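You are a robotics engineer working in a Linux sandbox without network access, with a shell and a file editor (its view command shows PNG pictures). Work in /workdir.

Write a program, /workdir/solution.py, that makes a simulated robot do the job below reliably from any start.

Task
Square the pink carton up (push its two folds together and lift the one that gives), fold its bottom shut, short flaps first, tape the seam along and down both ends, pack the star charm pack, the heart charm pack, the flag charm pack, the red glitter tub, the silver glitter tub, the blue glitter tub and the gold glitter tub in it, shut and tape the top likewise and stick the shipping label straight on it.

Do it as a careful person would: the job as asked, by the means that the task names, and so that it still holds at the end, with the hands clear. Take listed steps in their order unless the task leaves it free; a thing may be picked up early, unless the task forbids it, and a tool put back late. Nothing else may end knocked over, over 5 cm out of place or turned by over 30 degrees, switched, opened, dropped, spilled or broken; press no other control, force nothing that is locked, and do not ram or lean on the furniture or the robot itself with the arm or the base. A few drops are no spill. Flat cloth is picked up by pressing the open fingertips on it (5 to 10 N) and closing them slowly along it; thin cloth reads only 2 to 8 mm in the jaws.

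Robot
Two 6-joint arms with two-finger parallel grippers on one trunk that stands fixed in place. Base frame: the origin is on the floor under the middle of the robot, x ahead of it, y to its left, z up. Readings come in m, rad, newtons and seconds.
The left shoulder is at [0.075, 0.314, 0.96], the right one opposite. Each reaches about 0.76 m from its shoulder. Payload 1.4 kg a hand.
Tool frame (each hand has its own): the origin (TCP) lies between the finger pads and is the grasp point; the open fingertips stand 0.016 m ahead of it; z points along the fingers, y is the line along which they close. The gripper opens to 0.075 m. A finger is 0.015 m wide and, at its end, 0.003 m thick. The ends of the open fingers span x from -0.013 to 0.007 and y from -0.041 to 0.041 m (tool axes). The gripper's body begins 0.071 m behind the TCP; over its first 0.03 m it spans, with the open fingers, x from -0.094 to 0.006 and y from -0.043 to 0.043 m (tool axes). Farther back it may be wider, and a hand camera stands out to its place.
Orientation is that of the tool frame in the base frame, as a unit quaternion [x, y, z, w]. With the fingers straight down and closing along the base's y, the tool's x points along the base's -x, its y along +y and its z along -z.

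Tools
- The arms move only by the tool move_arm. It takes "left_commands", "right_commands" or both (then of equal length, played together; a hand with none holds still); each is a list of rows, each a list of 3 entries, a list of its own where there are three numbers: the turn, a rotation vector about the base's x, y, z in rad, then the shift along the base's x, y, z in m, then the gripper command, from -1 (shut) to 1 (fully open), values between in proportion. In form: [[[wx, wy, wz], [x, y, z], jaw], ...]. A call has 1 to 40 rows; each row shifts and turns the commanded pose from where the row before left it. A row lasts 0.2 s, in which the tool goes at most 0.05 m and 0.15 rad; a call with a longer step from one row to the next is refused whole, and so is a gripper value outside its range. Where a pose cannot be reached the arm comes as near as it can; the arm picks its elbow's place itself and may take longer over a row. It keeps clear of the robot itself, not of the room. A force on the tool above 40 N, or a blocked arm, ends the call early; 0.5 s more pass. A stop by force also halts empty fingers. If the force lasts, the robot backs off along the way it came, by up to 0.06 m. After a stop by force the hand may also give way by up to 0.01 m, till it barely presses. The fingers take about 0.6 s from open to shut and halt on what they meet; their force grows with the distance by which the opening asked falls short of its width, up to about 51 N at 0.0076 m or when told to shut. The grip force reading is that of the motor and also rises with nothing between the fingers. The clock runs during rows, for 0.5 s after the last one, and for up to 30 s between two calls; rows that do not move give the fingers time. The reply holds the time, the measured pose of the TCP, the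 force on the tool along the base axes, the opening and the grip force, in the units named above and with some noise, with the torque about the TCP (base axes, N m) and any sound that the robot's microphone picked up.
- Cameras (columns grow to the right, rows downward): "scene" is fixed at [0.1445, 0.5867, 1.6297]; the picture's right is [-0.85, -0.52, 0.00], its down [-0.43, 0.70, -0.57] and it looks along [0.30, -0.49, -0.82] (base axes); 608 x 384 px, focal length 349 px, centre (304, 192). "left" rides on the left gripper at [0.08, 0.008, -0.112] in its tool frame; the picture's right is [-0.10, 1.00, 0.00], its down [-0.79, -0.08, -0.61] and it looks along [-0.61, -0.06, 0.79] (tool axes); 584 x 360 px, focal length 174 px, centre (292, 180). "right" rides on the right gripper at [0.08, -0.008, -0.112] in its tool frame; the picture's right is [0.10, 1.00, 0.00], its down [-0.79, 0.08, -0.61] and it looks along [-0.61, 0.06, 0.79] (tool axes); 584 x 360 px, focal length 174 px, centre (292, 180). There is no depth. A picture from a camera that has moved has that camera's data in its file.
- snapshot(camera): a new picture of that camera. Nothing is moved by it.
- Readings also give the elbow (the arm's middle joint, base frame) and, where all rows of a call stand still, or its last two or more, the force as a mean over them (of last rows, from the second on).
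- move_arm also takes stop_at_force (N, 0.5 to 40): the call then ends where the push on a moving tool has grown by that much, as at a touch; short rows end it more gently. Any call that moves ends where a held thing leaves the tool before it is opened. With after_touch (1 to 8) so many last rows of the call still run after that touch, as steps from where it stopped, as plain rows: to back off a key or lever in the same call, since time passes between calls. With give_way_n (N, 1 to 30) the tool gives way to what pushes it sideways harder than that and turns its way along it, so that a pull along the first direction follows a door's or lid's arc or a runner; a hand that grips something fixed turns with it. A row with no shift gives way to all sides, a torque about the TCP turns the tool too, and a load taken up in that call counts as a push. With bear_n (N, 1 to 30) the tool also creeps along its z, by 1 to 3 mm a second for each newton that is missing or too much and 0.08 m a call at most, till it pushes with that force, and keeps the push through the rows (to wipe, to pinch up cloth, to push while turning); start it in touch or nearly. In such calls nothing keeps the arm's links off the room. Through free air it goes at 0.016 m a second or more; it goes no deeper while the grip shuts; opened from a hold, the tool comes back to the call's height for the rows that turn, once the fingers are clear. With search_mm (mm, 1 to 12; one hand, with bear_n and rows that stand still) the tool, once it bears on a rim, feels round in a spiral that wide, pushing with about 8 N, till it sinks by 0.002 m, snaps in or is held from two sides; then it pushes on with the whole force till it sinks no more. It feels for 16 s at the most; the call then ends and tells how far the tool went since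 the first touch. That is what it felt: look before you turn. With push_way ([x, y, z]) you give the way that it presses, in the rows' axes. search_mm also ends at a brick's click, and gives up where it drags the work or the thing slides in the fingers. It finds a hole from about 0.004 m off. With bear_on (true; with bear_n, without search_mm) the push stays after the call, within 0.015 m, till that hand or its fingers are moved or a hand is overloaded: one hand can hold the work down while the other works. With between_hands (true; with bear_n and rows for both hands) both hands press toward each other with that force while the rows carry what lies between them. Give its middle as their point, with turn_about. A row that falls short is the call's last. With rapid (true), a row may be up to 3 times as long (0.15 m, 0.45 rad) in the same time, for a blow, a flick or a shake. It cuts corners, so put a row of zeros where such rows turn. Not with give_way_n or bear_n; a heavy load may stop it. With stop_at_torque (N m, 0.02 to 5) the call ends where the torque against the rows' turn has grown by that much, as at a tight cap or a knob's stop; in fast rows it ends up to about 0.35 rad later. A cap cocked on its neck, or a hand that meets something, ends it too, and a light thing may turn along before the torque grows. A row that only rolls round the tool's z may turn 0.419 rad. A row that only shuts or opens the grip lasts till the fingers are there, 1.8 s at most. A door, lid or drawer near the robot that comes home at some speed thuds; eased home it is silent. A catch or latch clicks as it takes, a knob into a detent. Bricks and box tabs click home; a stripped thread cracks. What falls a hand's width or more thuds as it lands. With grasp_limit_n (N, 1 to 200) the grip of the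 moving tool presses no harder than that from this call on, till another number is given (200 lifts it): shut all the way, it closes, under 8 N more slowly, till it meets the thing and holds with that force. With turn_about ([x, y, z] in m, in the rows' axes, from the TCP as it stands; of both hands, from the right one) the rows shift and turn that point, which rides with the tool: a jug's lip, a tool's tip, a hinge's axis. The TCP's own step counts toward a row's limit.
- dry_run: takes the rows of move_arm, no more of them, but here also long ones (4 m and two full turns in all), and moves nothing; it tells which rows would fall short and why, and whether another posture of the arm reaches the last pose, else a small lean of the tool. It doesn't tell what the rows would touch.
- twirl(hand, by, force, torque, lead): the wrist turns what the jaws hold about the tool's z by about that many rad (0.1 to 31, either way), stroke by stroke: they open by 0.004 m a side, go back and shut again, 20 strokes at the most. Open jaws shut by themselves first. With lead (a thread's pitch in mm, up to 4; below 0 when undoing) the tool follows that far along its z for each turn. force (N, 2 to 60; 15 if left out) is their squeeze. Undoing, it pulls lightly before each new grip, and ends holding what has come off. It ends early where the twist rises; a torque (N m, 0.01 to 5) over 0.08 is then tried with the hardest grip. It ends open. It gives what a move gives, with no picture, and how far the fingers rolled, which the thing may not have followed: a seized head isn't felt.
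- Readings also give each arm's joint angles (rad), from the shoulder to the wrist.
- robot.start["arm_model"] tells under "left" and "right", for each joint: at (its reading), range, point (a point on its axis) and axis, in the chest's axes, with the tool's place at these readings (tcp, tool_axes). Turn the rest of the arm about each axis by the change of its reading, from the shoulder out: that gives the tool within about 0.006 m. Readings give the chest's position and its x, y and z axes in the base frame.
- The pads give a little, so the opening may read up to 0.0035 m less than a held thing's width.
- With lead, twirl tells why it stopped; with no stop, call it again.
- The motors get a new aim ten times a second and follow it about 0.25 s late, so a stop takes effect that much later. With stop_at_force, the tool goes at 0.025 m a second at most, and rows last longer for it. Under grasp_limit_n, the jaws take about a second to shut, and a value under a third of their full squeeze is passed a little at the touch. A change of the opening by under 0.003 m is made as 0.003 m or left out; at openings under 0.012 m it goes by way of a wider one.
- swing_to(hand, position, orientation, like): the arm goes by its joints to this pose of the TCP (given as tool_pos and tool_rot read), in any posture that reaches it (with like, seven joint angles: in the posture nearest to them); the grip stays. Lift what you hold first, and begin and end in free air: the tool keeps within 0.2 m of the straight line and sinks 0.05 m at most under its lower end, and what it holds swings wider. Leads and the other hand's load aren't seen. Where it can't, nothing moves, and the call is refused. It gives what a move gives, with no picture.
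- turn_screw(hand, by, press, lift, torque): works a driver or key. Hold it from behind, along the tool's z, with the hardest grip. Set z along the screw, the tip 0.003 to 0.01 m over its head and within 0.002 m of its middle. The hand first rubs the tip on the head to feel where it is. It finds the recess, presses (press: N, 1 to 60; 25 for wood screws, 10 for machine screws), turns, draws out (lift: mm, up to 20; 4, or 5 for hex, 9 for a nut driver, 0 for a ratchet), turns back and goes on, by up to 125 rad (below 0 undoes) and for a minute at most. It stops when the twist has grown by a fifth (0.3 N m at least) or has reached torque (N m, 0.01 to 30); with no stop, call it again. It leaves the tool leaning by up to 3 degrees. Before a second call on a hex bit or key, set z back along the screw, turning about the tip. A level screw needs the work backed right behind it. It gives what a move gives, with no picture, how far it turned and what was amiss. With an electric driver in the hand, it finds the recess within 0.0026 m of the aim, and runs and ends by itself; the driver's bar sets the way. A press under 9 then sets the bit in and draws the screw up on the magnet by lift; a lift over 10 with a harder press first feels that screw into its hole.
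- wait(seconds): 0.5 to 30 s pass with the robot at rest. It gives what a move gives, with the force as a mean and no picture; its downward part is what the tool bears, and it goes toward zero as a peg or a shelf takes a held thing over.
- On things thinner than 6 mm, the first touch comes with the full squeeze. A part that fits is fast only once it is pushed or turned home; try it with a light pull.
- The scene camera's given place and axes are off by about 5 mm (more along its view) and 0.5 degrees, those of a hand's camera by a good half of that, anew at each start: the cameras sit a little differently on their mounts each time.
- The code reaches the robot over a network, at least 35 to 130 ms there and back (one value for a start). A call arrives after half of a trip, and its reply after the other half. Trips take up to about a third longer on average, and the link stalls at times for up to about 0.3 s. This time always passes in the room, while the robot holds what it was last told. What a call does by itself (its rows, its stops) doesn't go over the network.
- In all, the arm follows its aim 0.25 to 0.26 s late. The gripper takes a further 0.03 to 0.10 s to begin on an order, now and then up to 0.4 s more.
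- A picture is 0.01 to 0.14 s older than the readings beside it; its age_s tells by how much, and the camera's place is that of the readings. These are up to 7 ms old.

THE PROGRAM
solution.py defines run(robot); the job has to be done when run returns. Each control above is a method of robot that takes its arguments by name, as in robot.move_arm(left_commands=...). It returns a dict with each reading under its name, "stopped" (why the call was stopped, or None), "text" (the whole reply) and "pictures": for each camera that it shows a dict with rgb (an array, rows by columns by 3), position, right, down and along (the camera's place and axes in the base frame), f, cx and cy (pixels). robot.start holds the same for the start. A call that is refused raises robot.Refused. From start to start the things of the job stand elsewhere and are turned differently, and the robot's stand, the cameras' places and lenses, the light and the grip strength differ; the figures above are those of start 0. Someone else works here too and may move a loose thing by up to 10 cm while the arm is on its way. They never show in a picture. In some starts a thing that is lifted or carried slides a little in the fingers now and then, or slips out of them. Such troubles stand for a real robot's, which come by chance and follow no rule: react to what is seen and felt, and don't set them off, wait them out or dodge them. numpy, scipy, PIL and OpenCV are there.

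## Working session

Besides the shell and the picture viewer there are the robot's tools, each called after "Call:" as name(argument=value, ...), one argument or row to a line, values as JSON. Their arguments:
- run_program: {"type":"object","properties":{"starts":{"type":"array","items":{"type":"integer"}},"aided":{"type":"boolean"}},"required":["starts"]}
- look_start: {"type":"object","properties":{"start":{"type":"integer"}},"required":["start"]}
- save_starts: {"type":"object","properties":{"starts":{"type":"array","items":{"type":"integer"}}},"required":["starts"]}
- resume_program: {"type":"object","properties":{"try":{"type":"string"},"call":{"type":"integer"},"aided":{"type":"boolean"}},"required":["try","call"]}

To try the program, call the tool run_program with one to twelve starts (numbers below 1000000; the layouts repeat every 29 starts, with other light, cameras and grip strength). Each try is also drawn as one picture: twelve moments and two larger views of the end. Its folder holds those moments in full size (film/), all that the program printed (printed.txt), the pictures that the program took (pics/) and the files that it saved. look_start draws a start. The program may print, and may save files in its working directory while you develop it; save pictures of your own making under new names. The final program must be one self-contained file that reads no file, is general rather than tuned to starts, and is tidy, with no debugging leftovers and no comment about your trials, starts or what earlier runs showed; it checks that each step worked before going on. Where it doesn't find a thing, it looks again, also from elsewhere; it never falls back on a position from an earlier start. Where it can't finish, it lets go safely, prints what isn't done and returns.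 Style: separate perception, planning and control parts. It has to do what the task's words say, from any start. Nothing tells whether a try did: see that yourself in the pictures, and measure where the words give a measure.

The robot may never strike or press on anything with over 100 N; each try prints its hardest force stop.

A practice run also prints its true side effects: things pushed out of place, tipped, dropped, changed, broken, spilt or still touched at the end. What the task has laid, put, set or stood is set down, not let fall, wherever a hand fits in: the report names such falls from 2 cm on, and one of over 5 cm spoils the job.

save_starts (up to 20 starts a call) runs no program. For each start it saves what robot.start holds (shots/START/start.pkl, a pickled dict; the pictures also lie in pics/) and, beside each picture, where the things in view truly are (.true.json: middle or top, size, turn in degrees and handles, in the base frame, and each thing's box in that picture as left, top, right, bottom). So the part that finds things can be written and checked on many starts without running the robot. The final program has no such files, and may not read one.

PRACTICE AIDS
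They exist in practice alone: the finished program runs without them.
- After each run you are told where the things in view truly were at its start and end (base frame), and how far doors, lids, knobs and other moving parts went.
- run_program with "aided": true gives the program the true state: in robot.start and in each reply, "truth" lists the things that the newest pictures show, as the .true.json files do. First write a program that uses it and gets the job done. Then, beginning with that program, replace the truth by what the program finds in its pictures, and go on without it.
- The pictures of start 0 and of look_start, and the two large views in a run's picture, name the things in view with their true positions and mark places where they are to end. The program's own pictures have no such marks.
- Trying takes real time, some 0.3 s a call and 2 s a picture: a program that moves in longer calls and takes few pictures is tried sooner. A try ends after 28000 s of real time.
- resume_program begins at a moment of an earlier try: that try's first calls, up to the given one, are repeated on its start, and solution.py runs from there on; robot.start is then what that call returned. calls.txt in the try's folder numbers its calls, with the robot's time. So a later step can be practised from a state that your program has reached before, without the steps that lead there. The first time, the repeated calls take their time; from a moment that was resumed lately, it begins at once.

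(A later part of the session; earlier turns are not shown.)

```bash
cd /workdir; cat prog/e_routes.py prog/g_rig.py; cat fake2.py; cat t8.py t9.py; cat pr.sh mont.py
```

```text
from d_finders import *

# ---------------------------------------------------------------------------------------------------------------------
# Planning: ways through free air
# ---------------------------------------------------------------------------------------------------------------------

FURNITURE = [Solid(frame(), (0.1, -1.5, 0.0), (1.5, 1.5, TABLE)), Solid(frame(), (-0.5, -0.5, 0.0), (0.165, 0.5, 0.89))]
ROW_SHIFT, ROW_TURN = 0.041, 0.123


def clearance(own, solids, other=None):
    """The least room between spheres and the solids or another set of spheres."""
    least = min((solid.distance(own[:, :3]) - own[:, 3]).min() for solid in solids)
    if other is not None:
        apart = np.linalg.norm(own[:, None, :3] - other[:, :3], axis=2) - own[:, 3:] - other[:, 3]
        least = min(least, apart.min())
    return least


def route(hand, start, goal, solids, opening, load=(), other=None, margin=0.03):
    """Poses that lead from start to goal by the joints, with the arm raised as much as the obstacles ask for,
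    and how much of the wanted room is missing on the way."""
    arm = ARMS[hand]
    a, b = arm.solve(start)[0], arm.solve(goal)[0]

    def free(q):
        return clearance(balls(hand, q, opening, load), solids, other)

    s = np.linspace(0, 1, 33)
    first, last = min(margin, free(a) - 0.002), min(margin, free(b) - 0.002)
    wanted = np.minimum(np.interp(s, [0.05, 0.2], [first, margin]), np.interp(s, [0.8, 0.95], [margin, last]))
    missing, way = np.inf, None
    for rise, delay in [(0, 0)] + list(itertools.product((0.07, 0.14, 0.22, 0.32, 0.45, 0.6), (0, 0.2))):
        along = np.clip((s - delay) / (1 - 2 * delay), 0, 1)
        path = a + np.outer(along * along * (3 - 2 * along) if delay else along, b - a)
        path[:, 1] -= rise * np.sin(np.pi * s).clip(0) ** 0.7
        short = max(room - free(q) for room, q in zip(wanted, path))
        if short < missing - 0.002:
            missing, way = short, path
        if missing <= 0:
            break
    poses = [arm.pose(q) for q in way]
    length = np.cumsum([0] + [max(shift / ROW_SHIFT, turn / ROW_TURN) for shift, turn in map(gap, poses, poses[1:])])
    marks = np.linspace(0, length[-1], int(np.ceil(length[-1])) + 1)[1:-1]
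    return [arm.pose(vec(*(np.interp(mark, length, joint) for joint in way.T))) for mark in marks] + [goal], missing


def eye(target, distance, R):
    """The pose in which a hand's camera sees a point from a distance, clear of its own fingers."""
    return frame(np.asarray(target) - R @ (vec(0.08, 0, -0.112) + distance * vec(-sin(12), 0, cos(12))), R)
from f_poses import *
from scipy.spatial.transform import Rotation

# ---------------------------------------------------------------------------------------------------------------------
# Control: the two soft arms, moved by true poses and by the forces they are to exert
# ---------------------------------------------------------------------------------------------------------------------

NO_PUSH = np.zeros(3)
OPEN, SHUT = 1.0, -1.0


class Trouble(Exception):
    """A step did not work."""


def jaw_for(opening):
    return float(np.clip(opening / 0.0375 - 1, -1, 1))


class Hand:
    """What one hand is told to do: its true pose (aim), its jaw and its push; `sent` is the pose the robot holds."""

    def __init__(self, name, pose, opening):
        self.arm = ARMS[name]
        self.offset, self.trim = np.zeros(6), np.zeros(6)
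        self.aim, self.sent, self.jaw, self.push = pose, pose, jaw_for(opening), NO_PUSH
        self.lapsed, self.adrift = None, True
        self.carry()

    def carry(self, load=(), weight=0.0, balance=TIP, point=TIP):
        """Declares the spheres round a load, its weight, its centre of mass and the point that pushes."""
        self.load, self.weight, self.balance, self.point = load, weight, balance, point

    def command(self, T, push):
        """The pose to send so that the soft, offset joints come to T while bearing the load and the push."""
        change = self.trim - self.offset
        if self.weight or push.any():
            R = T[:3, :3]
            torque = np.cross(R @ self.point, push) + np.cross(R @ self.balance, self.weight * Z)
            wrench = np.r_[push + self.weight * Z, torque]
            change = change + self.arm.jacobian(self.arm.solve(T)[0]).T @ wrench / Arm.STIFFNESS
        return self.arm.displaced(T, change)

    def steps(self, rows):
        """The rows of move_arm that lead through the given absolute rows."""
        steps, self.lapsed = [], None
        for sent, self.jaw, self.aim, self.push in rows:
            distance, angle = gap(self.sent, sent)
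            sent = blend(self.sent, sent, 1 / max(1, distance / 0.0499, angle / 0.1499))
            steps.append([rotvec(sent[:3, :3] @ self.sent[:3, :3].T).tolist(),
                          (sent[:3, 3] - self.sent[:3, 3]).tolist(), float(self.jaw)])
            self.sent = sent
        return steps

    def states(self, legs):
        """The (pose, jaw, push) after each leg; a leg is a pose, a jaw value, a push or a tuple of these."""
        states = [(self.aim, self.jaw, self.push)]
        for leg in legs if isinstance(legs, list) else [legs]:
            parts = {np.ndim(part): part for part in (leg if isinstance(leg, tuple) else [leg])}
            pose, jaw, push = states[-1]
            states.append((parts.get(2, pose), parts.get(0, jaw), parts.get(1, NO_PUSH if 2 in parts else push)))
        return states


class Rig:
    """Moves the arms and takes pictures."""

    def __init__(self, robot):
        self.robot, self.now, self.heard = robot, robot.start, ""
        self.hands = {name: Hand(name, self.read_pose(name), self.opening(name)) for name in HANDS}

    def read_pose(self, name):
        return frame(self.now[name + "_tool_pos"], Rotation.from_quat(self.now[name + "_tool_rot"]).as_matrix())

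    def pose(self, name):
        return ARMS[name].displaced(self.read_pose(name), self.hands[name].offset)

    def aim(self, name):
        return self.hands[name].aim

    def lag(self, name):
        return self.pose(name)[:3, 3] - self.aim(name)[:3, 3]

    def opening(self, name):
        return self.now[name + "_width"]

    def spheres(self, name):
        return balls(name, ARMS[name].solve(self.aim(name))[0], self.opening(name), self.hands[name].load)

    def set_offset(self, name, offset):
        hand = self.hands[name]
        hand.aim, hand.offset = hand.arm.displaced(hand.aim, offset - hand.offset), offset

    def rows(self, plans, speed, turn):
        """Rows (sent pose, jaw, aim, push) for plans with equally many legs, which the hands run in step."""
        rows = {name: [] for name in plans}
        sent = {name: self.hands[name].sent for name in plans}
        for index in range(1, len(next(iter(plans.values())))):
            count, extra = 1, {}
            for name, states in plans.items():
                hand, (A, _, a), (B, _, b) = self.hands[name], states[index - 1], states[index]
                extra[name] = inv(hand.command(A, a)) @ sent[name]
                fine = [sent[name]] + [hand.command(blend(A, B, s), a + s * (b - a)) for s in (1 / 3, 2 / 3, 1)]
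                distance, angle = 3 * np.max(list(map(gap, fine, fine[1:])), 0)
                count = max(count, distance / 0.046, angle / 0.138, *(vec(*gap(A, B)) / vec(speed, turn) / 0.2))
            count = int(np.ceil(count - 1e-6))
            for name, states in plans.items():
                (A, _, a), (B, jaw, b) = states[index - 1], states[index]
                for s in np.arange(1, count + 1) / count:
                    T, push = blend(A, B, s), a + s * (b - a)
                    sent[name] = self.hands[name].command(T, push) @ blend(extra[name], np.eye(4), s)
                    rows[name].append((sent[name], jaw, T, push))
        return rows

    def move(self, legs, speed=0.23, turn=0.69, hold=0):
        """Runs the legs given for each hand, then `hold` rows at rest; raises Trouble if the robot ends them early."""
        plans = {name: self.hands[name].states(legs[name]) for name in legs}
        if len({len(states) for states in plans.values()}) == 1:
            rows = self.rows(plans, speed, turn)
        else:
            rows = {name: self.rows({name: states}, speed, turn)[name] for name, states in plans.items()}
        count = max(map(len, rows.values())) + hold
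        self.play({name: own + own[-1:] * (count - len(own)) for name, own in rows.items()}, count)

    def play(self, rows, count):
        first = 0
        while first < count:
            for name, hand in self.hands.items():
                if name not in rows and hand.lapsed is not None:
                    rows[name] = [hand.lapsed] * count
            commands = {name + "_commands": self.hands[name].steps(rows[name][first:first + 40]) for name in rows}
            self.now = self.robot.move_arm(**commands)
            self.heard += " " + str(self.now.get("heard", ""))
            why = self.now["stopped"] or next((key for key in self.now if "out of reach" in key), "")
            if not why:
                first += 40
                continue
            harmless = "left the tool" in why and not any(len(hand.load) for hand in self.hands.values())
            for name, hand in self.hands.items():
                if name not in rows:
                    hand.lapsed = (hand.sent, hand.jaw, hand.aim, hand.push)
                elif not harmless:
                    hand.aim, hand.push, hand.trim = self.pose(name), NO_PUSH, np.zeros(6)
                hand.sent, hand.adrift = self.read_pose(name), True
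            if not harmless:
                raise Trouble("the arm was stopped: " + why)
            row = re.search(r"row (\d+)", why)
            first = min(first + (int(row[1]) - 1 if row else 39), count - 1)

    def correct(self, *names, gain=0.8):
        """Leans the next commands against what the joints lag behind, up to a bounded effort."""
        for name in names:
            hand = self.hands[name]
            lag = hand.arm.solve(hand.aim)[0] - hand.arm.solve(self.pose(name))[0]
            hand.trim = np.clip(hand.trim + gain * lag, -Arm.EFFORT / Arm.STIFFNESS, Arm.EFFORT / Arm.STIFFNESS)

    def relax(self, *names):
        for name in names or HANDS:
            self.hands[name].trim = np.zeros(6)

    def track(self, legs, **pace):
        """Moves and then corrects the lag, so that a path of such moves is held under load."""
        self.move(legs, **pace)
        self.correct(*legs)

    def anchor(self, name):
        """In free air, makes the pose that the robot holds known again after a stop."""
        hand = self.hands[name]
        if hand.adrift:
            sent = hand.command(hand.aim, NO_PUSH)
            try:
                self.now = self.robot.swing_to(hand=name, position=sent[:3, 3].tolist(),
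                                               orientation=Rotation.from_matrix(sent[:3, :3]).as_quat().tolist())
            except self.robot.Refused:
                return
            hand.sent, hand.lapsed, hand.adrift = sent, None, bool(self.now["stopped"])

    def travel(self, goals, solids, jaw=None):
        """Takes one or both hands to poses in free air, round the solids and each other."""
        self.relax(*goals)
        legs = {}
        for name, goal in goals.items():
            hand, other = self.hands[name], OTHER[name]
            if hand.arm.solve(goal)[1] < 0:
                raise Trouble(f"the {name} hand can't reach where it has to go")
            opening = self.opening(name) if jaw is None else (jaw + 1) * 0.0375
            obstacle = self.spheres(other) if other not in goals else None
            legs[name], _ = route(name, hand.aim, goal, solids, opening, hand.load, obstacle)
            if jaw is not None:
                legs[name][0] = (legs[name][0], jaw)
        self.move(legs, hold=1)
        for name in goals:
            self.anchor(name)

    def snapshot(self, camera):
        return self.robot.snapshot(camera=camera)["pictures"][camera]
"""kinematic dry run: python3 fake2.py START"""
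import sys,os,pickle,importlib.util
sys.path.insert(0,'/workdir/prog')
from g_rig import *
class Fake:
    class Refused(Exception): pass
    def __init__(s,n):
        s.start=pickle.load(open(f'/workdir/shots/{n%29}/start.pkl','rb'))
        s.now={k:v for k,v in s.start.items() if k!='pictures'}
        s.T={h:frame(s.now[h+'_tool_pos'],Rotation.from_quat(s.now[h+'_tool_rot']).as_matrix()) for h in HANDS}
    def put(s,h):
        q,room=ARMS[h].solve(s.T[h])
        if room<0.03: print('UNREACHABLE',h,s.T[h][:3,3].round(3),q.round(2),round(room,2))
        s.now[h+'_tool_pos']=s.T[h][:3,3].tolist(); s.now[h+'_tool_rot']=Rotation.from_matrix(s.T[h][:3,:3]).as_quat().tolist()
        s.now[h+'_joint angles']=np.insert(q,2,0).tolist()
    def move_arm(s,**k):
        n=0
        for h in HANDS:
            rows=k.get(h+'_commands') or []; n=max(n,len(rows))
            for w,d,j in rows:
                assert np.linalg.norm(d)<=0.05 and np.linalg.norm(w)<=0.15,(w,d)
                s.T[h]=frame(s.T[h][:3,3]+d,matrix(w)@s.T[h][:3,:3]); s.now[h+'_width']=(j+1)*0.0375; s.put(h)
        s.now['time']+=0.2*n+0.6; s.now['stopped']=None
        return dict(s.now)
    def swing_to(s,hand,position,orientation): s.T[hand]=frame(position,Rotation.from_quat(orientation).as_matrix()); s.put(hand); return dict(s.now)
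    def wait(s,seconds): s.now['time']+=seconds; return dict(s.now)
    def snapshot(s,camera): return dict(pictures=s.start['pictures'])
if __name__=='__main__':
  for n in map(int,sys.argv[1:]):
    d=f'/tmp/fake/x_start{n}'; os.makedirs(d,exist_ok=True); os.chdir(d)
    sp=importlib.util.spec_from_file_location('sol','/workdir/solution.py'); m=importlib.util.module_from_spec(sp); sp.loader.exec_module(m)
    m.run(Fake(n))
import sys,pickle; sys.path.insert(0,'/workdir/prog')
from c_sight import *
from scipy.spatial.transform import Rotation
from PIL import Image
np.set_printoptions(precision=2,suppress=True,linewidth=200)
def fingers(g,w=0.075):
    xh,t0,t1,t2,yin,x1=g
    ring=lambda d,t,x: block((max(-0.008-0.93*d,-0.094),0,0.016-d),(x,t,0.016-d))
    P=[np.vstack([ring(0,t0,xh),ring(0.025,t1,x1)]),np.vstack([ring(0.025,t1,x1),ring(0.062,t2,x1)])]
    return [(p+[0,w/2+yin,0])*[1,s,1] for s in (1,-1) for p in P]
V=[]
for i in range(29):
    s=pickle.load(open(f'shots/{i}/start.pkl','rb'))
    for h in HANDS:
        v=View(h,s['pictures'][h]); T=frame(s[h+'_tool_pos'],Rotation.from_quat(s[h+'_tool_rot']).as_matrix()); v.M=inv(T)@v.given; v.clear[205:]=0; V.append(v)
g=vec(0.007,0.0025,0.009,0.02,0,0.007); S=np.r_[[0.004]*3,[0.004]*3]
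for it in range(3):
    H=np.zeros((6,6)); b=np.zeros(6); out=[]
    for v in V:
        sg=np.r_[S,[0.003]*6]
        f=fit_outline(lambda x:({'black':fingers(x[6:])},[v.M@twist(x[:6])]),np.r_[np.zeros(6),g],np.diag(sg**2),[v],(14,7,3,2),(1e-5,1e-5))
        if f.count>20:
            I=np.linalg.inv(f.covariance[6:,6:]); H+=I-np.eye(6)/0.003**2; b+=I@(f.values[6:]-g)
        out.append([*f.values[:6]*1e3,f.agreement,f.count])
    g=g+np.linalg.solve(H+np.eye(6)/0.003**2,b); out=np.array(out); print(g*1e3,out.mean(0),out.std(0))
out=[]
for v in V:
    f=fit_outline(lambda x:({'black':fingers(g)},[v.M@twist(x)]),np.zeros(6),np.diag(S**2),[v],(14,7,3,2),(1e-5,1e-5)); out.append([*f.values*1e3,f.agreement,f.count])
print(np.array(out)[[12,13,20,21]],np.sqrt(np.diag(f.covariance))*1e3); print(np.percentile(out,[0,10,50,90,100],axis=0))
import sys,pickle,json,glob; sys.path.insert(0,'/workdir/prog')
from c_sight import *
from scipy.spatial.transform import Rotation
np.set_printoptions(precision=2,suppress=True,linewidth=200)
def truth(i):
    return {t['name']:t for f in glob.glob(f'/workdir/shots/{i}/pics/*.true.json') for t in json.load(open(f))['things']}
def flat(i):
    T=truth(i); ins=T['pink carton inside']; yaw=ins['yaw']
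    return Carton(tuple(np.array(ins['top'][:2])+0.045*vec(cos(yaw+90),sin(yaw+90))),yaw,88,False)
if __name__=='__main__':
  rng=np.random.default_rng(0); s=pickle.load(open('shots/0/start.pkl','rb'))
  boxes=[flat(i) for i in (0,7,14,18,20,25)]
  for h in HANDS:
    arm=ARMS[h]; v=View(h,s['pictures'][h]); M=inv(frame(s[h+'_tool_pos'],Rotation.from_quat(s[h+'_tool_rot']).as_matrix()))@v.given
    v.pose=M; v.hide(hand_parts(0.075),8)
    C=[]
    while len(C)<260:
        R=pointing(rng.uniform(-90,0) if h=='left' else rng.uniform(-40,50),rng.uniform(-10,75),rng.uniform(-45,45),rng.uniform(-100,100))
        p=vec(rng.uniform(0.28,0.55),rng.uniform(-0.3,0.1) if h=='left' else rng.uniform(-0.5,-0.05),rng.uniform(0.86,1.08))
        T=frame(p,R); q,room=arm.solve(T); B=balls(h,q,0.075)
        if room<0.3 or (B[:,2]-B[:,3]).min()<0.85 or (B[:,0]+B[:,3]).max()>0.57 or np.hypot(*(arm.links(q)[3]-arm.base)[:2])<0.24 or (B[:11,0]-B[:11,3]).min()<0.2: continue
        cams=np.array([arm.pose(q+d[:6])@M@twist(d[6:]) for d in np.vstack([np.zeros(12),1e-5*np.eye(12)])]); Hs=[];n=[]
        for b in boxes:
            parts=b.parts(); ends,sh,nr=outline(v,[apply(inv(cams[0]),p_) for p_ in parts]); n.append(len(ends))
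            if len(ends)<25: break
            P=between((np.vstack(parts)-cams[:,None,:3,3])@cams[:,:3,:3],ends,sh); p0=P[0]
            pull=np.column_stack([nr,-(nr*p0[:,:2]).sum(1)/p0[:,2]])*v.f/p0[:,2:]
            Jb=np.column_stack([pull@cams[0][:3,:3].T[:,:2],(pull*(np.cross(Z,apply(cams[0],p0)-[*b.place,0])@cams[0][:3,:3])).sum(1)])
            J=np.hstack([((P[1:]-p0)*pull).sum(2).T/1e-5,Jb,-pull,np.cross(pull,p0)]); H=J.T@J/1.0
            Hs.append(H[:-6,:-6]-H[:-6,-6:]@np.linalg.solve(H[-6:,-6:]+np.diag(np.repeat([0.001,0.003],3)**-2.),H[-6:,:-6]))
        else: C.append((q,T,np.array(Hs),min(n)))
    W=[]
    while len(W)<40:
        R=pointing(rng.uniform(-80,-20),rng.uniform(15,50),rng.uniform(-20,20),rng.uniform(-50,50)) if h=='left' else pointing(rng.uniform(-20,30),rng.uniform(-10,55),rng.uniform(-35,35),rng.uniform(-90,90))
        q,room=arm.solve(frame(vec(rng.uniform(.35,.55),rng.uniform(-0.2,0.1) if h=='left' else rng.uniform(-.35,-.05),rng.uniform(.76,.95)),R))
        if room>0.2: W.append(arm.jacobian(q)[:3])
    Q=np.mean([J.T@J for J in W],0)
    H0=np.diag(np.r_[[0.035]*6,[0.0008]*3,[0.004]*3,0.002,0.002,0.005]**-2.)
    cost=lambda H: np.sqrt(np.mean([np.trace(Q@np.linalg.inv(x)[:6,:6]) for x in H]))
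    pick=[]
    for k in range(7):
        pick.append(min(range(len(C)),key=lambda j:cost(H0+sum(C[m][2] for m in pick+[j])) if j not in pick else 9))
    for _ in range(2):
        for k in range(7): pick[k]=min(range(len(C)),key=lambda j:cost(H0+sum(C[m][2] for m in pick[:k]+pick[k+1:]+[j])) if j not in pick[:k]+pick[k+1:] else 9)
    print(h,cost(H0+sum(C[m][2] for m in pick))*1e3)
    order=min(itertools.permutations(pick),key=lambda o:sum(abs(C[a][0]-C[b][0]).max() for a,b in zip(o,o[1:])))
    for m in order: print(tuple(map(float,C[m][0].round(2))),',  #',C[m][1][:3,3],C[m][1][:3,2],C[m][3])
#!/bin/bash
n=${1:-$(ls runs | tail -1 | cut -d_ -f1)}
for d in runs/${n}_*; do echo "## $d"; grep -v '^====' $d/printed.txt | cut -c1-${2:-220}; done
import sys
from PIL import Image, ImageDraw
def mont(paths,out,cols,crop=None,s=1,labels=None):
    ims=[]
    for i,p in enumerate(paths):
        im=Image.open(p).convert('RGB')
        if crop: im=im.crop(crop)
        im=im.resize((int(im.width*s),int(im.height*s)),Image.LANCZOS)
        ImageDraw.Draw(im).text((3,3),labels[i] if labels else p[-28:],fill=(255,255,0),stroke_width=1,stroke_fill=(0,0,0))
        ims.append(im)
    w=max(i.width for i in ims);h=max(i.height for i in ims)
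    rows=(len(ims)+cols-1)//cols
    M=Image.new('RGB',(w*cols,h*rows))
    for i,im in enumerate(ims): M.paste(im,((i%cols)*w,(i//cols)*h))
    M.save(out)
if __name__=='__main__':
    mont(sys.argv[4:],sys.argv[1],int(sys.argv[2]),None,float(sys.argv[3]))
```

Call:
run_program(
  starts=[0,1,4,6,7,8,10,14,19,20,24,28],
  aided=true,
)

```text
start 0: the program ran to its end; ended at 69 s after 42 calls; force stops 0; side effects: none; picture: runs/039_start0/film.png
truly, at the start (base frame, m): pink carton middle [0.515, -0.09, 0.742], turned -95.0 degrees; star charm pack middle [0.421, 0.162, 0.753], turned 93.0 degrees; pink carton inside top [0.47, -0.086, 0.818], turned -95.0 degrees; heart charm pack middle [0.429, 0.275, 0.753], turned 112.0 degrees; flag charm pack middle [0.509, 0.08, 0.753], turned -77.0 degrees; red glitter tub middle [0.516, 0.288, 0.758], turned 105.0 degrees; silver glitter tub middle [0.386, 0.087, 0.758], turned -147.0 degrees; blue glitter tub middle [0.54, 0.2, 0.758], turned -71.0 degrees; gold glitter tub middle [0.627, 0.279, 0.758], turned 29.0 degrees; shipping label middle [0.621, 0.141, 0.815], turned -70.0 degrees; pink carton left bottom flap middle [0.433, -0.048, 0.748], turned to 0.0 degrees (shut 90.0, open 0.0); pink carton front bottom flap middle [0.426, -0.083, 0.742], turned to 0.0 degrees (shut 90.0, open 0.0); pink carton back bottom flap middle [0.414, -0.232, 0.751], turned to 0.0 degrees (shut 90.0, open 0.0); ball of twine middle [0.45, 0.4, 0.775], turned 40.0 degrees; pink carton left wall middle [0.518, -0.055, 0.748], turned to 2.0 degrees (shut 90.0, open 0.0); pink carton back wall middle [0.503, -0.239, 0.751], turned to 178.0 degrees (shut 90.0, open 0.0)
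truly, at the end (base frame, m): pink carton middle [0.515, -0.09, 0.742], turned -95.0 degrees; star charm pack middle [0.421, 0.162, 0.753], turned 93.0 degrees; pink carton inside top [0.47, -0.086, 0.818], turned -95.0 degrees; heart charm pack middle [0.429, 0.275, 0.753], turned 112.0 degrees; flag charm pack middle [0.509, 0.08, 0.753], turned -77.0 degrees; red glitter tub middle [0.516, 0.288, 0.758], turned 105.0 degrees; silver glitter tub middle [0.386, 0.087, 0.758], turned -147.0 degrees; blue glitter tub middle [0.54, 0.2, 0.758], turned -71.0 degrees; gold glitter tub middle [0.627, 0.279, 0.758], turned 29.0 degrees; shipping label middle [0.621, 0.141, 0.815], turned -70.0 degrees; ball of twine middle [0.45, 0.4, 0.775], turned 40.0 degrees; blue tape gun middle [0.471, -0.424, 0.769], turned 11.0 degrees; pink carton back bottom flap middle [0.414, -0.232, 0.751], turned to 0.0 degrees (shut 90.0, open 0.0); pink carton back wall middle [0.503, -0.239, 0.751], turned to 178.0 degrees (shut 90.0, open 0.0); pen pot middle [0.44, -0.695, 0.789], turned 0.0 degrees; pink carton back top flap middle [0.591, -0.246, 0.751], turned to 0.0 degrees (shut 90.0, open 0.0)
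truly, parts that move: pink carton left bottom flap turns from 90 (shut) to 0 (open) degrees: 0 at the start, 0 to 0 on the way, 0 at the end; pink carton front bottom flap turns from 90 (shut) to 0 (open) degrees: 0 at the start, 0 to 0 on the way, 0 at the end; pink carton back bottom flap turns from 90 (shut) to 0 (open) degrees: 0 at the start, 0 to 0 on the way, 0 at the end; pink carton left wall turns from 90 (shut) to 0 (open) degrees: 2 at the start, 2 to 2 on the way, 2 at the end; pink carton back wall turns from 90 (shut) to 0 (open) degrees: 178 at the start, 178 to 178 on the way, 178 at the end; pink carton back top flap turns from 90 (shut) to 0 (open) degrees: 0 at the start, 0 to 0 on the way, 0 at the end; pink carton left top flap turns from 90 (shut) to 0 (open) degrees: 0 at the start, 0 to 0 on the way, 0 at the end; pink carton right wall turns from 90 (shut) to 0 (open) degrees: 2 at the start, 2 to 2 on the way, 2 at the end
68.5

start 1: the program ran to its end; ended at 70 s after 42 calls; force stops 0; side effects: none; picture: runs/039_start1/film.png
truly, at the start (base frame, m): pink carton middle [0.525, -0.235, 0.742], turned -90.0 degrees; star charm pack middle [0.551, 0.022, 0.753], turned -45.0 degrees; pink carton inside top [0.48, -0.235, 0.818], turned -90.0 degrees; heart charm pack middle [0.452, 0.105, 0.753], turned -179.0 degrees; flag charm pack middle [0.584, -0.068, 0.753], turned -123.0 degrees; red glitter tub middle [0.475, -0.04, 0.758], turned -147.0 degrees; silver glitter tub middle [0.383, 0.018, 0.758], turned -151.0 degrees; blue glitter tub middle [0.621, 0.154, 0.758], turned -69.0 degrees; gold glitter tub middle [0.391, 0.099, 0.758], turned -2.0 degrees; shipping label middle [0.673, 0.02, 0.815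], turned -90.0 degrees; pink carton left bottom flap middle [0.44, -0.2, 0.748], turned to 0.0 degrees (shut 90.0, open 0.0); pink carton front bottom flap middle [0.436, -0.235, 0.742], turned to 0.0 degrees (shut 90.0, open 0.0); pink carton left wall middle [0.525, -0.2, 0.748], turned to 2.0 degrees (shut 90.0, open 0.0); ball of twine middle [0.5, 0.25, 0.775], turned 40.0 degrees; pink carton back bottom flap middle [0.436, -0.385, 0.751], turned to 0.0 degrees (shut 90.0, open 0.0); pink carton left top flap middle [0.61, -0.2, 0.748], turned to 0.0 degrees (shut 90.0, open 0.0)
truly, at the end (base frame, m): pink carton middle [0.525, -0.235, 0.742], turned -90.0 degrees; star charm pack middle [0.551, 0.022, 0.753], turned -45.0 degrees; pink carton inside top [0.48, -0.235, 0.818], turned -90.0 degrees; heart charm pack middle [0.452, 0.105, 0.753], turned -179.0 degrees; flag charm pack middle [0.584, -0.068, 0.753], turned -123.0 degrees; red glitter tub middle [0.475, -0.04, 0.758], turned -147.0 degrees; silver glitter tub middle [0.383, 0.018, 0.758], turned -151.0 degrees; blue glitter tub middle [0.621, 0.154, 0.758], turned -69.0 degrees; gold glitter tub middle [0.391, 0.099, 0.758], turned -2.0 degrees; shipping label middle [0.673, 0.02, 0.815], turned -90.0 degrees; pink carton back bottom flap middle [0.436, -0.385, 0.751], turned to 0.0 degrees (shut 90.0, open 0.0); pink carton back wall middle [0.525, -0.385, 0.751], turned to 178.0 degrees (shut 90.0, open 0.0); ball of twine middle [0.5, 0.25, 0.775], turned 40.0 degrees; pink carton front bottom flap middle [0.436, -0.235, 0.742], turned to 0.0 degrees (shut 90.0, open 0.0); pink carton left bottom flap middle [0.44, -0.2, 0.748], turned to 0.0 degrees (shut 90.0, open 0.0); pink carton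 back top flap middle [0.614, -0.385, 0.751], turned to 0.0 degrees (shut 90.0, open 0.0)
truly, parts that move: pink carton left bottom flap turns from 90 (shut) to 0 (open) degrees: 0 at the start, 0 to 0 on the way, 0 at the end; pink carton front bottom flap turns from 90 (shut) to 0 (open) degrees: 0 at the start, 0 to 0 on the way, 0 at the end; pink carton left wall turns from 90 (shut) to 0 (open) degrees: 2 at the start, 2 to 2 on the way, 2 at the end; pink carton back bottom flap turns from 90 (shut) to 0 (open) degrees: 0 at the start, 0 to 0 on the way, 0 at the end; pink carton left top flap turns from 90 (shut) to 0 (open) degrees: 0 at the start, 0 to 0 on the way, 0 at the end; pink carton back wall turns from 90 (shut) to 0 (open) degrees: 178 at the start, 178 to 178 on the way, 178 at the end; pink carton back top flap turns from 90 (shut) to 0 (open) degrees: 0 at the start, 0 to 0 on the way, 0 at the end; pink carton front top flap turns from 90 (shut) to 0 (open) degrees: 0 at the start, 0 to 0 on the way, 0 at the end
69.7

start 4: the program ran to its end; ended at 67 s after 42 calls; force stops 0; side effects: none; picture: runs/039_start4/film.png
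truly, at the start (base frame, m): star charm pack middle [0.423, 0.026, 0.753], turned -105.0 degrees; pink carton inside top [0.414, -0.215, 0.818], turned -109.0 degrees; heart charm pack middle [0.43, 0.13, 0.753], turned -78.0 degrees; flag charm pack middle [0.49, -0.065, 0.753], turned -175.0 degrees; red glitter tub middle [0.501, 0.116, 0.758], turned 80.0 degrees; silver glitter tub middle [0.269, -0.16, 0.758], turned -9.0 degrees; blue glitter tub middle [0.32, 0.071, 0.758], turned 123.0 degrees; gold glitter tub middle [0.291, -0.072, 0.758], turned -95.0 degrees; shipping label middle [0.589, 0.011, 0.815], turned -97.0 degrees; pink carton left bottom flap middle [0.387, -0.169, 0.748], turned to 0.0 degrees (shut 90.0, open 0.0); pink carton front bottom flap middle [0.372, -0.201, 0.742], turned to 0.0 degrees (shut 90.0, open 0.0); pink carton left wall middle [0.467, -0.196, 0.748], turned to 2.0 degrees (shut 90.0, open 0.0); pink carton back bottom flap middle [0.324, -0.342, 0.751], turned to 0.0 degrees (shut 90.0, open 0.0); ball of twine middle [0.4, 0.25, 0.775], turned 40.0 degrees; pink carton back wall middle [0.408, -0.371, 0.751], turned to 178.0 degrees (shut 90.0, open 0.0); pink carton right bottom flap middle [0.316, -0.377, 0.744], turned to -0.0 degrees (shut 90.0, open 0.0)
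truly, at the end (base frame, m): pink carton middle [0.456, -0.229, 0.742], turned -109.0 degrees; star charm pack middle [0.423, 0.026, 0.753], turned -105.0 degrees; pink carton inside top [0.414, -0.215, 0.818], turned -109.0 degrees; heart charm pack middle [0.43, 0.13, 0.753], turned -78.0 degrees; flag charm pack middle [0.49, -0.065, 0.753], turned -175.0 degrees; red glitter tub middle [0.501, 0.116, 0.758], turned 80.0 degrees; silver glitter tub middle [0.269, -0.16, 0.758], turned -9.0 degrees; blue glitter tub middle [0.32, 0.071, 0.758], turned 123.0 degrees; gold glitter tub middle [0.291, -0.072, 0.758], turned -95.0 degrees; shipping label middle [0.589, 0.011, 0.815], turned -97.0 degrees; pink carton right bottom flap middle [0.316, -0.377, 0.744], turned to -0.0 degrees (shut 90.0, open 0.0); pink carton back bottom flap middle [0.324, -0.342, 0.751], turned to 0.0 degrees (shut 90.0, open 0.0); pink carton right wall middle [0.396, -0.404, 0.744], turned to 2.0 degrees (shut 90.0, open 0.0); pink carton back wall middle [0.408, -0.371, 0.751], turned to 178.0 degrees (shut 90.0, open 0.0); ball of twine middle [0.4, 0.25, 0.775], turned 40.0 degrees; pink carton right top flap middle [0.477, -0.432, 0.744], turned to -0.0 degrees (shut 90.0, open 0.0)
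truly, parts that move: pink carton left bottom flap turns from 90 (shut) to 0 (open) degrees: 0 at the start, 0 to 0 on the way, 0 at the end; pink carton front bottom flap turns from 90 (shut) to 0 (open) degrees: 0 at the start, 0 to 0 on the way, 0 at the end; pink carton left wall turns from 90 (shut) to 0 (open) degrees: 2 at the start, 2 to 2 on the way, 2 at the end; pink carton back bottom flap turns from 90 (shut) to 0 (open) degrees: 0 at the start, 0 to 0 on the way, 0 at the end; pink carton back wall turns from 90 (shut) to 0 (open) degrees: 178 at the start, 178 to 178 on the way, 178 at the end; pink carton right bottom flap turns from 90 (shut) to 0 (open) degrees: -0 at the start, -0 to -0 on the way, -0 at the end; pink carton right wall turns from 90 (shut) to 0 (open) degrees: 2 at the start, 2 to 2 on the way, 2 at the end; pink carton right top flap turns from 90 (shut) to 0 (open) degrees: -0 at the start, -0 to -0 on the way, -0 at the end
66.9

start 6: the program ran to its end; ended at 67 s after 42 calls; force stops 0; side effects: none; picture: runs/039_start6/film.png
truly, at the start (base frame, m): pink carton middle [0.425, -0.185, 0.742], turned -90.0 degrees; star charm pack middle [0.478, 0.131, 0.753], turned -69.0 degrees; pink carton inside top [0.38, -0.185, 0.818], turned -90.0 degrees; heart charm pack middle [0.355, 0.06, 0.753], turned -59.0 degrees; flag charm pack middle [0.457, -0.022, 0.753], turned -179.0 degrees; red glitter tub middle [0.265, -0.044, 0.758], turned -135.0 degrees; silver glitter tub middle [0.473, 0.048, 0.758], turned -3.0 degrees; blue glitter tub middle [0.278, 0.086, 0.758], turned 88.0 degrees; gold glitter tub middle [0.552, 0.169, 0.758], turned 70.0 degrees; shipping label middle [0.573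, 0.07, 0.815], turned -90.0 degrees; pink carton left bottom flap middle [0.34, -0.15, 0.748], turned to 0.0 degrees (shut 90.0, open 0.0); pink carton front bottom flap middle [0.336, -0.185, 0.742], turned to 0.0 degrees (shut 90.0, open 0.0); pink carton left wall middle [0.425, -0.15, 0.748], turned to 2.0 degrees (shut 90.0, open 0.0); pink carton back bottom flap middle [0.336, -0.335, 0.751], turned to 0.0 degrees (shut 90.0, open 0.0); pink carton left top flap middle [0.51, -0.15, 0.748], turned to 0.0 degrees (shut 90.0, open 0.0); pink carton back wall middle [0.425, -0.335, 0.751], turned to 178.0 degrees (shut 90.0, open 0.0)
truly, at the end (base frame, m): pink carton middle [0.425, -0.185, 0.742], turned -90.0 degrees; star charm pack middle [0.478, 0.131, 0.753], turned -69.0 degrees; pink carton inside top [0.38, -0.185, 0.818], turned -90.0 degrees; heart charm pack middle [0.355, 0.06, 0.753], turned -59.0 degrees; flag charm pack middle [0.457, -0.022, 0.753], turned -179.0 degrees; red glitter tub middle [0.265, -0.044, 0.758], turned -135.0 degrees; silver glitter tub middle [0.473, 0.048, 0.758], turned -3.0 degrees; blue glitter tub middle [0.278, 0.086, 0.758], turned 88.0 degrees; gold glitter tub middle [0.552, 0.169, 0.758], turned 70.0 degrees; shipping label middle [0.573, 0.07, 0.815], turned -90.0 degrees; pink carton back bottom flap middle [0.336, -0.335, 0.751], turned to 0.0 degrees (shut 90.0, open 0.0); ball of twine middle [0.4, 0.3, 0.775], turned 40.0 degrees; pink carton back wall middle [0.425, -0.335, 0.751], turned to 178.0 degrees (shut 90.0, open 0.0); blue tape gun middle [0.444, -0.576, 0.769], turned 10.0 degrees; pink carton back top flap middle [0.514, -0.335, 0.751], turned to 0.0 degrees (shut 90.0, open 0.0); pink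 carton front bottom flap middle [0.336, -0.185, 0.742], turned to 0.0 degrees (shut 90.0, open 0.0)
truly, parts that move: pink carton left bottom flap turns from 90 (shut) to 0 (open) degrees: 0 at the start, 0 to 0 on the way, 0 at the end; pink carton front bottom flap turns from 90 (shut) to 0 (open) degrees: 0 at the start, 0 to 0 on the way, 0 at the end; pink carton left wall turns from 90 (shut) to 0 (open) degrees: 2 at the start, 2 to 2 on the way, 2 at the end; pink carton back bottom flap turns from 90 (shut) to 0 (open) degrees: 0 at the start, 0 to 0 on the way, 0 at the end; pink carton left top flap turns from 90 (shut) to 0 (open) degrees: 0 at the start, 0 to 0 on the way, 0 at the end; pink carton back wall turns from 90 (shut) to 0 (open) degrees: 178 at the start, 178 to 178 on the way, 178 at the end; pink carton back top flap turns from 90 (shut) to 0 (open) degrees: 0 at the start, 0 to 0 on the way, 0 at the end; pink carton front top flap turns from 90 (shut) to 0 (open) degrees: 0 at the start, 0 to 0 on the way, 0 at the end
67.0

start 7: the program ran to its end; ended at 68 s after 42 calls; force stops 0; side effects: none; picture: runs/039_start7/film.png
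truly, at the start (base frame, m): star charm pack middle [0.508, 0.215, 0.753], turned 100.0 degrees; pink carton inside top [0.293, -0.275, 0.818], turned -75.0 degrees; heart charm pack middle [0.412, 0.144, 0.753], turned 86.0 degrees; flag charm pack middle [0.486, -0.038, 0.753], turned -72.0 degrees; red glitter tub middle [0.33, -0.01, 0.758], turned -74.0 degrees; silver glitter tub middle [0.517, -0.157, 0.758], turned -49.0 degrees; blue glitter tub middle [0.324, 0.059, 0.758], turned 174.0 degrees; gold glitter tub middle [0.39, -0.076, 0.758], turned -161.0 degrees; shipping label middle [0.571, 0.065, 0.815], turned -90.0 degrees; pink carton left wall middle [0.327, -0.23, 0.748], turned to 2.0 degrees (shut 90.0, open 0.0); pink carton left bottom flap middle [0.245, -0.251, 0.748], turned to 0.0 degrees (shut 90.0, open 0.0); pink carton left top flap middle [0.409, -0.209, 0.748], turned to 0.0 degrees (shut 90.0, open 0.0); ball of twine middle [0.4, 0.25, 0.775], turned 40.0 degrees; pink carton front bottom flap middle [0.25, -0.286, 0.742], turned to 0.0 degrees (shut 90.0, open 0.0); pink carton front top flap middle [0.422, -0.242, 0.742], turned to 0.0 degrees (shut 90.0, open 0.0); pink carton back wall middle [0.373, -0.409, 0.751], turned to 178.0 degrees (shut 90.0, open 0.0)
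truly, at the end (base frame, m): pink carton middle [0.336, -0.264, 0.742], turned -75.0 degrees; star charm pack middle [0.508, 0.215, 0.753], turned 100.0 degrees; pink carton inside top [0.293, -0.275, 0.818], turned -75.0 degrees; heart charm pack middle [0.412, 0.144, 0.753], turned 86.0 degrees; flag charm pack middle [0.486, -0.038, 0.753], turned -72.0 degrees; red glitter tub middle [0.33, -0.01, 0.758], turned -74.0 degrees; silver glitter tub middle [0.517, -0.157, 0.758], turned -49.0 degrees; blue glitter tub middle [0.324, 0.059, 0.758], turned 174.0 degrees; gold glitter tub middle [0.39, -0.076, 0.758], turned -161.0 degrees; shipping label middle [0.571, 0.065, 0.815], turned -90.0 degrees; pink carton back bottom flap middle [0.287, -0.431, 0.751], turned to 0.0 degrees (shut 90.0, open 0.0); pink carton right bottom flap middle [0.3, -0.464, 0.744], turned to -0.0 degrees (shut 90.0, open 0.0); pink carton back wall middle [0.373, -0.409, 0.751], turned to 178.0 degrees (shut 90.0, open 0.0); pink carton front bottom flap middle [0.25, -0.286, 0.742], turned to 0.0 degrees (shut 90.0, open 0.0); pink carton back top flap middle [0.459, -0.387, 0.751], turned to 0.0 degrees (shut 90.0, open 0.0); pink carton left bottom flap middle [0.245, -0.251, 0.748], turned to 0.0 degrees (shut 90.0, open 0.0)
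truly, parts that move: pink carton left wall turns from 90 (shut) to 0 (open) degrees: 2 at the start, 2 to 2 on the way, 2 at the end; pink carton left bottom flap turns from 90 (shut) to 0 (open) degrees: 0 at the start, 0 to 0 on the way, 0 at the end; pink carton left top flap turns from 90 (shut) to 0 (open) degrees: 0 at the start, 0 to 0 on the way, 0 at the end; pink carton front bottom flap turns from 90 (shut) to 0 (open) degrees: 0 at the start, 0 to 0 on the way, 0 at the end; pink carton front top flap turns from 90 (shut) to 0 (open) degrees: 0 at the start, 0 to 0 on the way, 0 at the end; pink carton back wall turns from 90 (shut) to 0 (open) degrees: 178 at the start, 178 to 178 on the way, 178 at the end; pink carton back bottom flap turns from 90 (shut) to 0 (open) degrees: 0 at the start, 0 to 0 on the way, 0 at the end; pink carton right bottom flap turns from 90 (shut) to 0 (open) degrees: -0 at the start, -0 to -0 on the way, -0 at the end
68.4

start 8: the program ran to its end; ended at 68 s after 42 calls; force stops 0; side effects: none; picture: runs/039_start8/film.png
truly, at the start (base frame, m): pink carton middle [0.485, -0.244, 0.742], turned -83.0 degrees; star charm pack middle [0.453, -0.027, 0.753], turned 81.0 degrees; pink carton inside top [0.44, -0.249, 0.818], turned -83.0 degrees; heart charm pack middle [0.527, 0.122, 0.753], turned -2.0 degrees; flag charm pack middle [0.449, 0.213, 0.753], turned -73.0 degrees; red glitter tub middle [0.667, -0.004, 0.758], turned -106.0 degrees; silver glitter tub middle [0.541, 0.003, 0.758], turned -52.0 degrees; blue glitter tub middle [0.648, -0.092, 0.758], turned 79.0 degrees; gold glitter tub middle [0.613, 0.096, 0.758], turned 176.0 degrees; shipping label middle [0.744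, 0.068, 0.815], turned -92.0 degrees; pink carton left bottom flap middle [0.396, -0.219, 0.748], turned to 0.0 degrees (shut 90.0, open 0.0); pink carton front bottom flap middle [0.397, -0.254, 0.742], turned to 0.0 degrees (shut 90.0, open 0.0); pink carton left wall middle [0.48, -0.209, 0.748], turned to 2.0 degrees (shut 90.0, open 0.0); pink carton back bottom flap middle [0.415, -0.403, 0.751], turned to 0.0 degrees (shut 90.0, open 0.0); pink carton left top flap middle [0.565, -0.198, 0.748], turned to 0.0 degrees (shut 90.0, open 0.0); pink carton right bottom flap middle [0.423, -0.438, 0.744], turned to -0.0 degrees (shut 90.0, open 0.0)
truly, at the end (base frame, m): pink carton middle [0.485, -0.244, 0.742], turned -83.0 degrees; star charm pack middle [0.453, -0.027, 0.753], turned 81.0 degrees; pink carton inside top [0.44, -0.249, 0.818], turned -83.0 degrees; heart charm pack middle [0.527, 0.122, 0.753], turned -2.0 degrees; flag charm pack middle [0.449, 0.213, 0.753], turned -73.0 degrees; red glitter tub middle [0.667, -0.004, 0.758], turned -106.0 degrees; silver glitter tub middle [0.541, 0.003, 0.758], turned -52.0 degrees; blue glitter tub middle [0.648, -0.092, 0.758], turned 79.0 degrees; gold glitter tub middle [0.613, 0.096, 0.758], turned 176.0 degrees; shipping label middle [0.744, 0.068, 0.815], turned -92.0 degrees; pink carton back bottom flap middle [0.415, -0.403, 0.751], turned to 0.0 degrees (shut 90.0, open 0.0); pink carton right bottom flap middle [0.423, -0.438, 0.744], turned to -0.0 degrees (shut 90.0, open 0.0); pink carton front bottom flap middle [0.397, -0.254, 0.742], turned to 0.0 degrees (shut 90.0, open 0.0); pink carton back wall middle [0.503, -0.392, 0.751], turned to 178.0 degrees (shut 90.0, open 0.0); pink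 carton left bottom flap middle [0.396, -0.219, 0.748], turned to 0.0 degrees (shut 90.0, open 0.0); pink carton right wall middle [0.507, -0.427, 0.744], turned to 2.0 degrees (shut 90.0, open 0.0)
truly, parts that move: pink carton left bottom flap turns from 90 (shut) to 0 (open) degrees: 0 at the start, 0 to 0 on the way, 0 at the end; pink carton front bottom flap turns from 90 (shut) to 0 (open) degrees: 0 at the start, 0 to 0 on the way, 0 at the end; pink carton left wall turns from 90 (shut) to 0 (open) degrees: 2 at the start, 2 to 2 on the way, 2 at the end; pink carton back bottom flap turns from 90 (shut) to 0 (open) degrees: 0 at the start, 0 to 0 on the way, 0 at the end; pink carton left top flap turns from 90 (shut) to 0 (open) degrees: 0 at the start, 0 to 0 on the way, 0 at the end; pink carton right bottom flap turns from 90 (shut) to 0 (open) degrees: -0 at the start, -0 to -0 on the way, -0 at the end; pink carton back wall turns from 90 (shut) to 0 (open) degrees: 178 at the start, 178 to 178 on the way, 178 at the end; pink carton right wall turns from 90 (shut) to 0 (open) degrees: 2 at the start, 2 to 2 on the way, 2 at the end
67.8

start 10: the program ran to its end; ended at 70 s after 42 calls; force stops 0; side effects: none; picture: runs/039_start10/film.png
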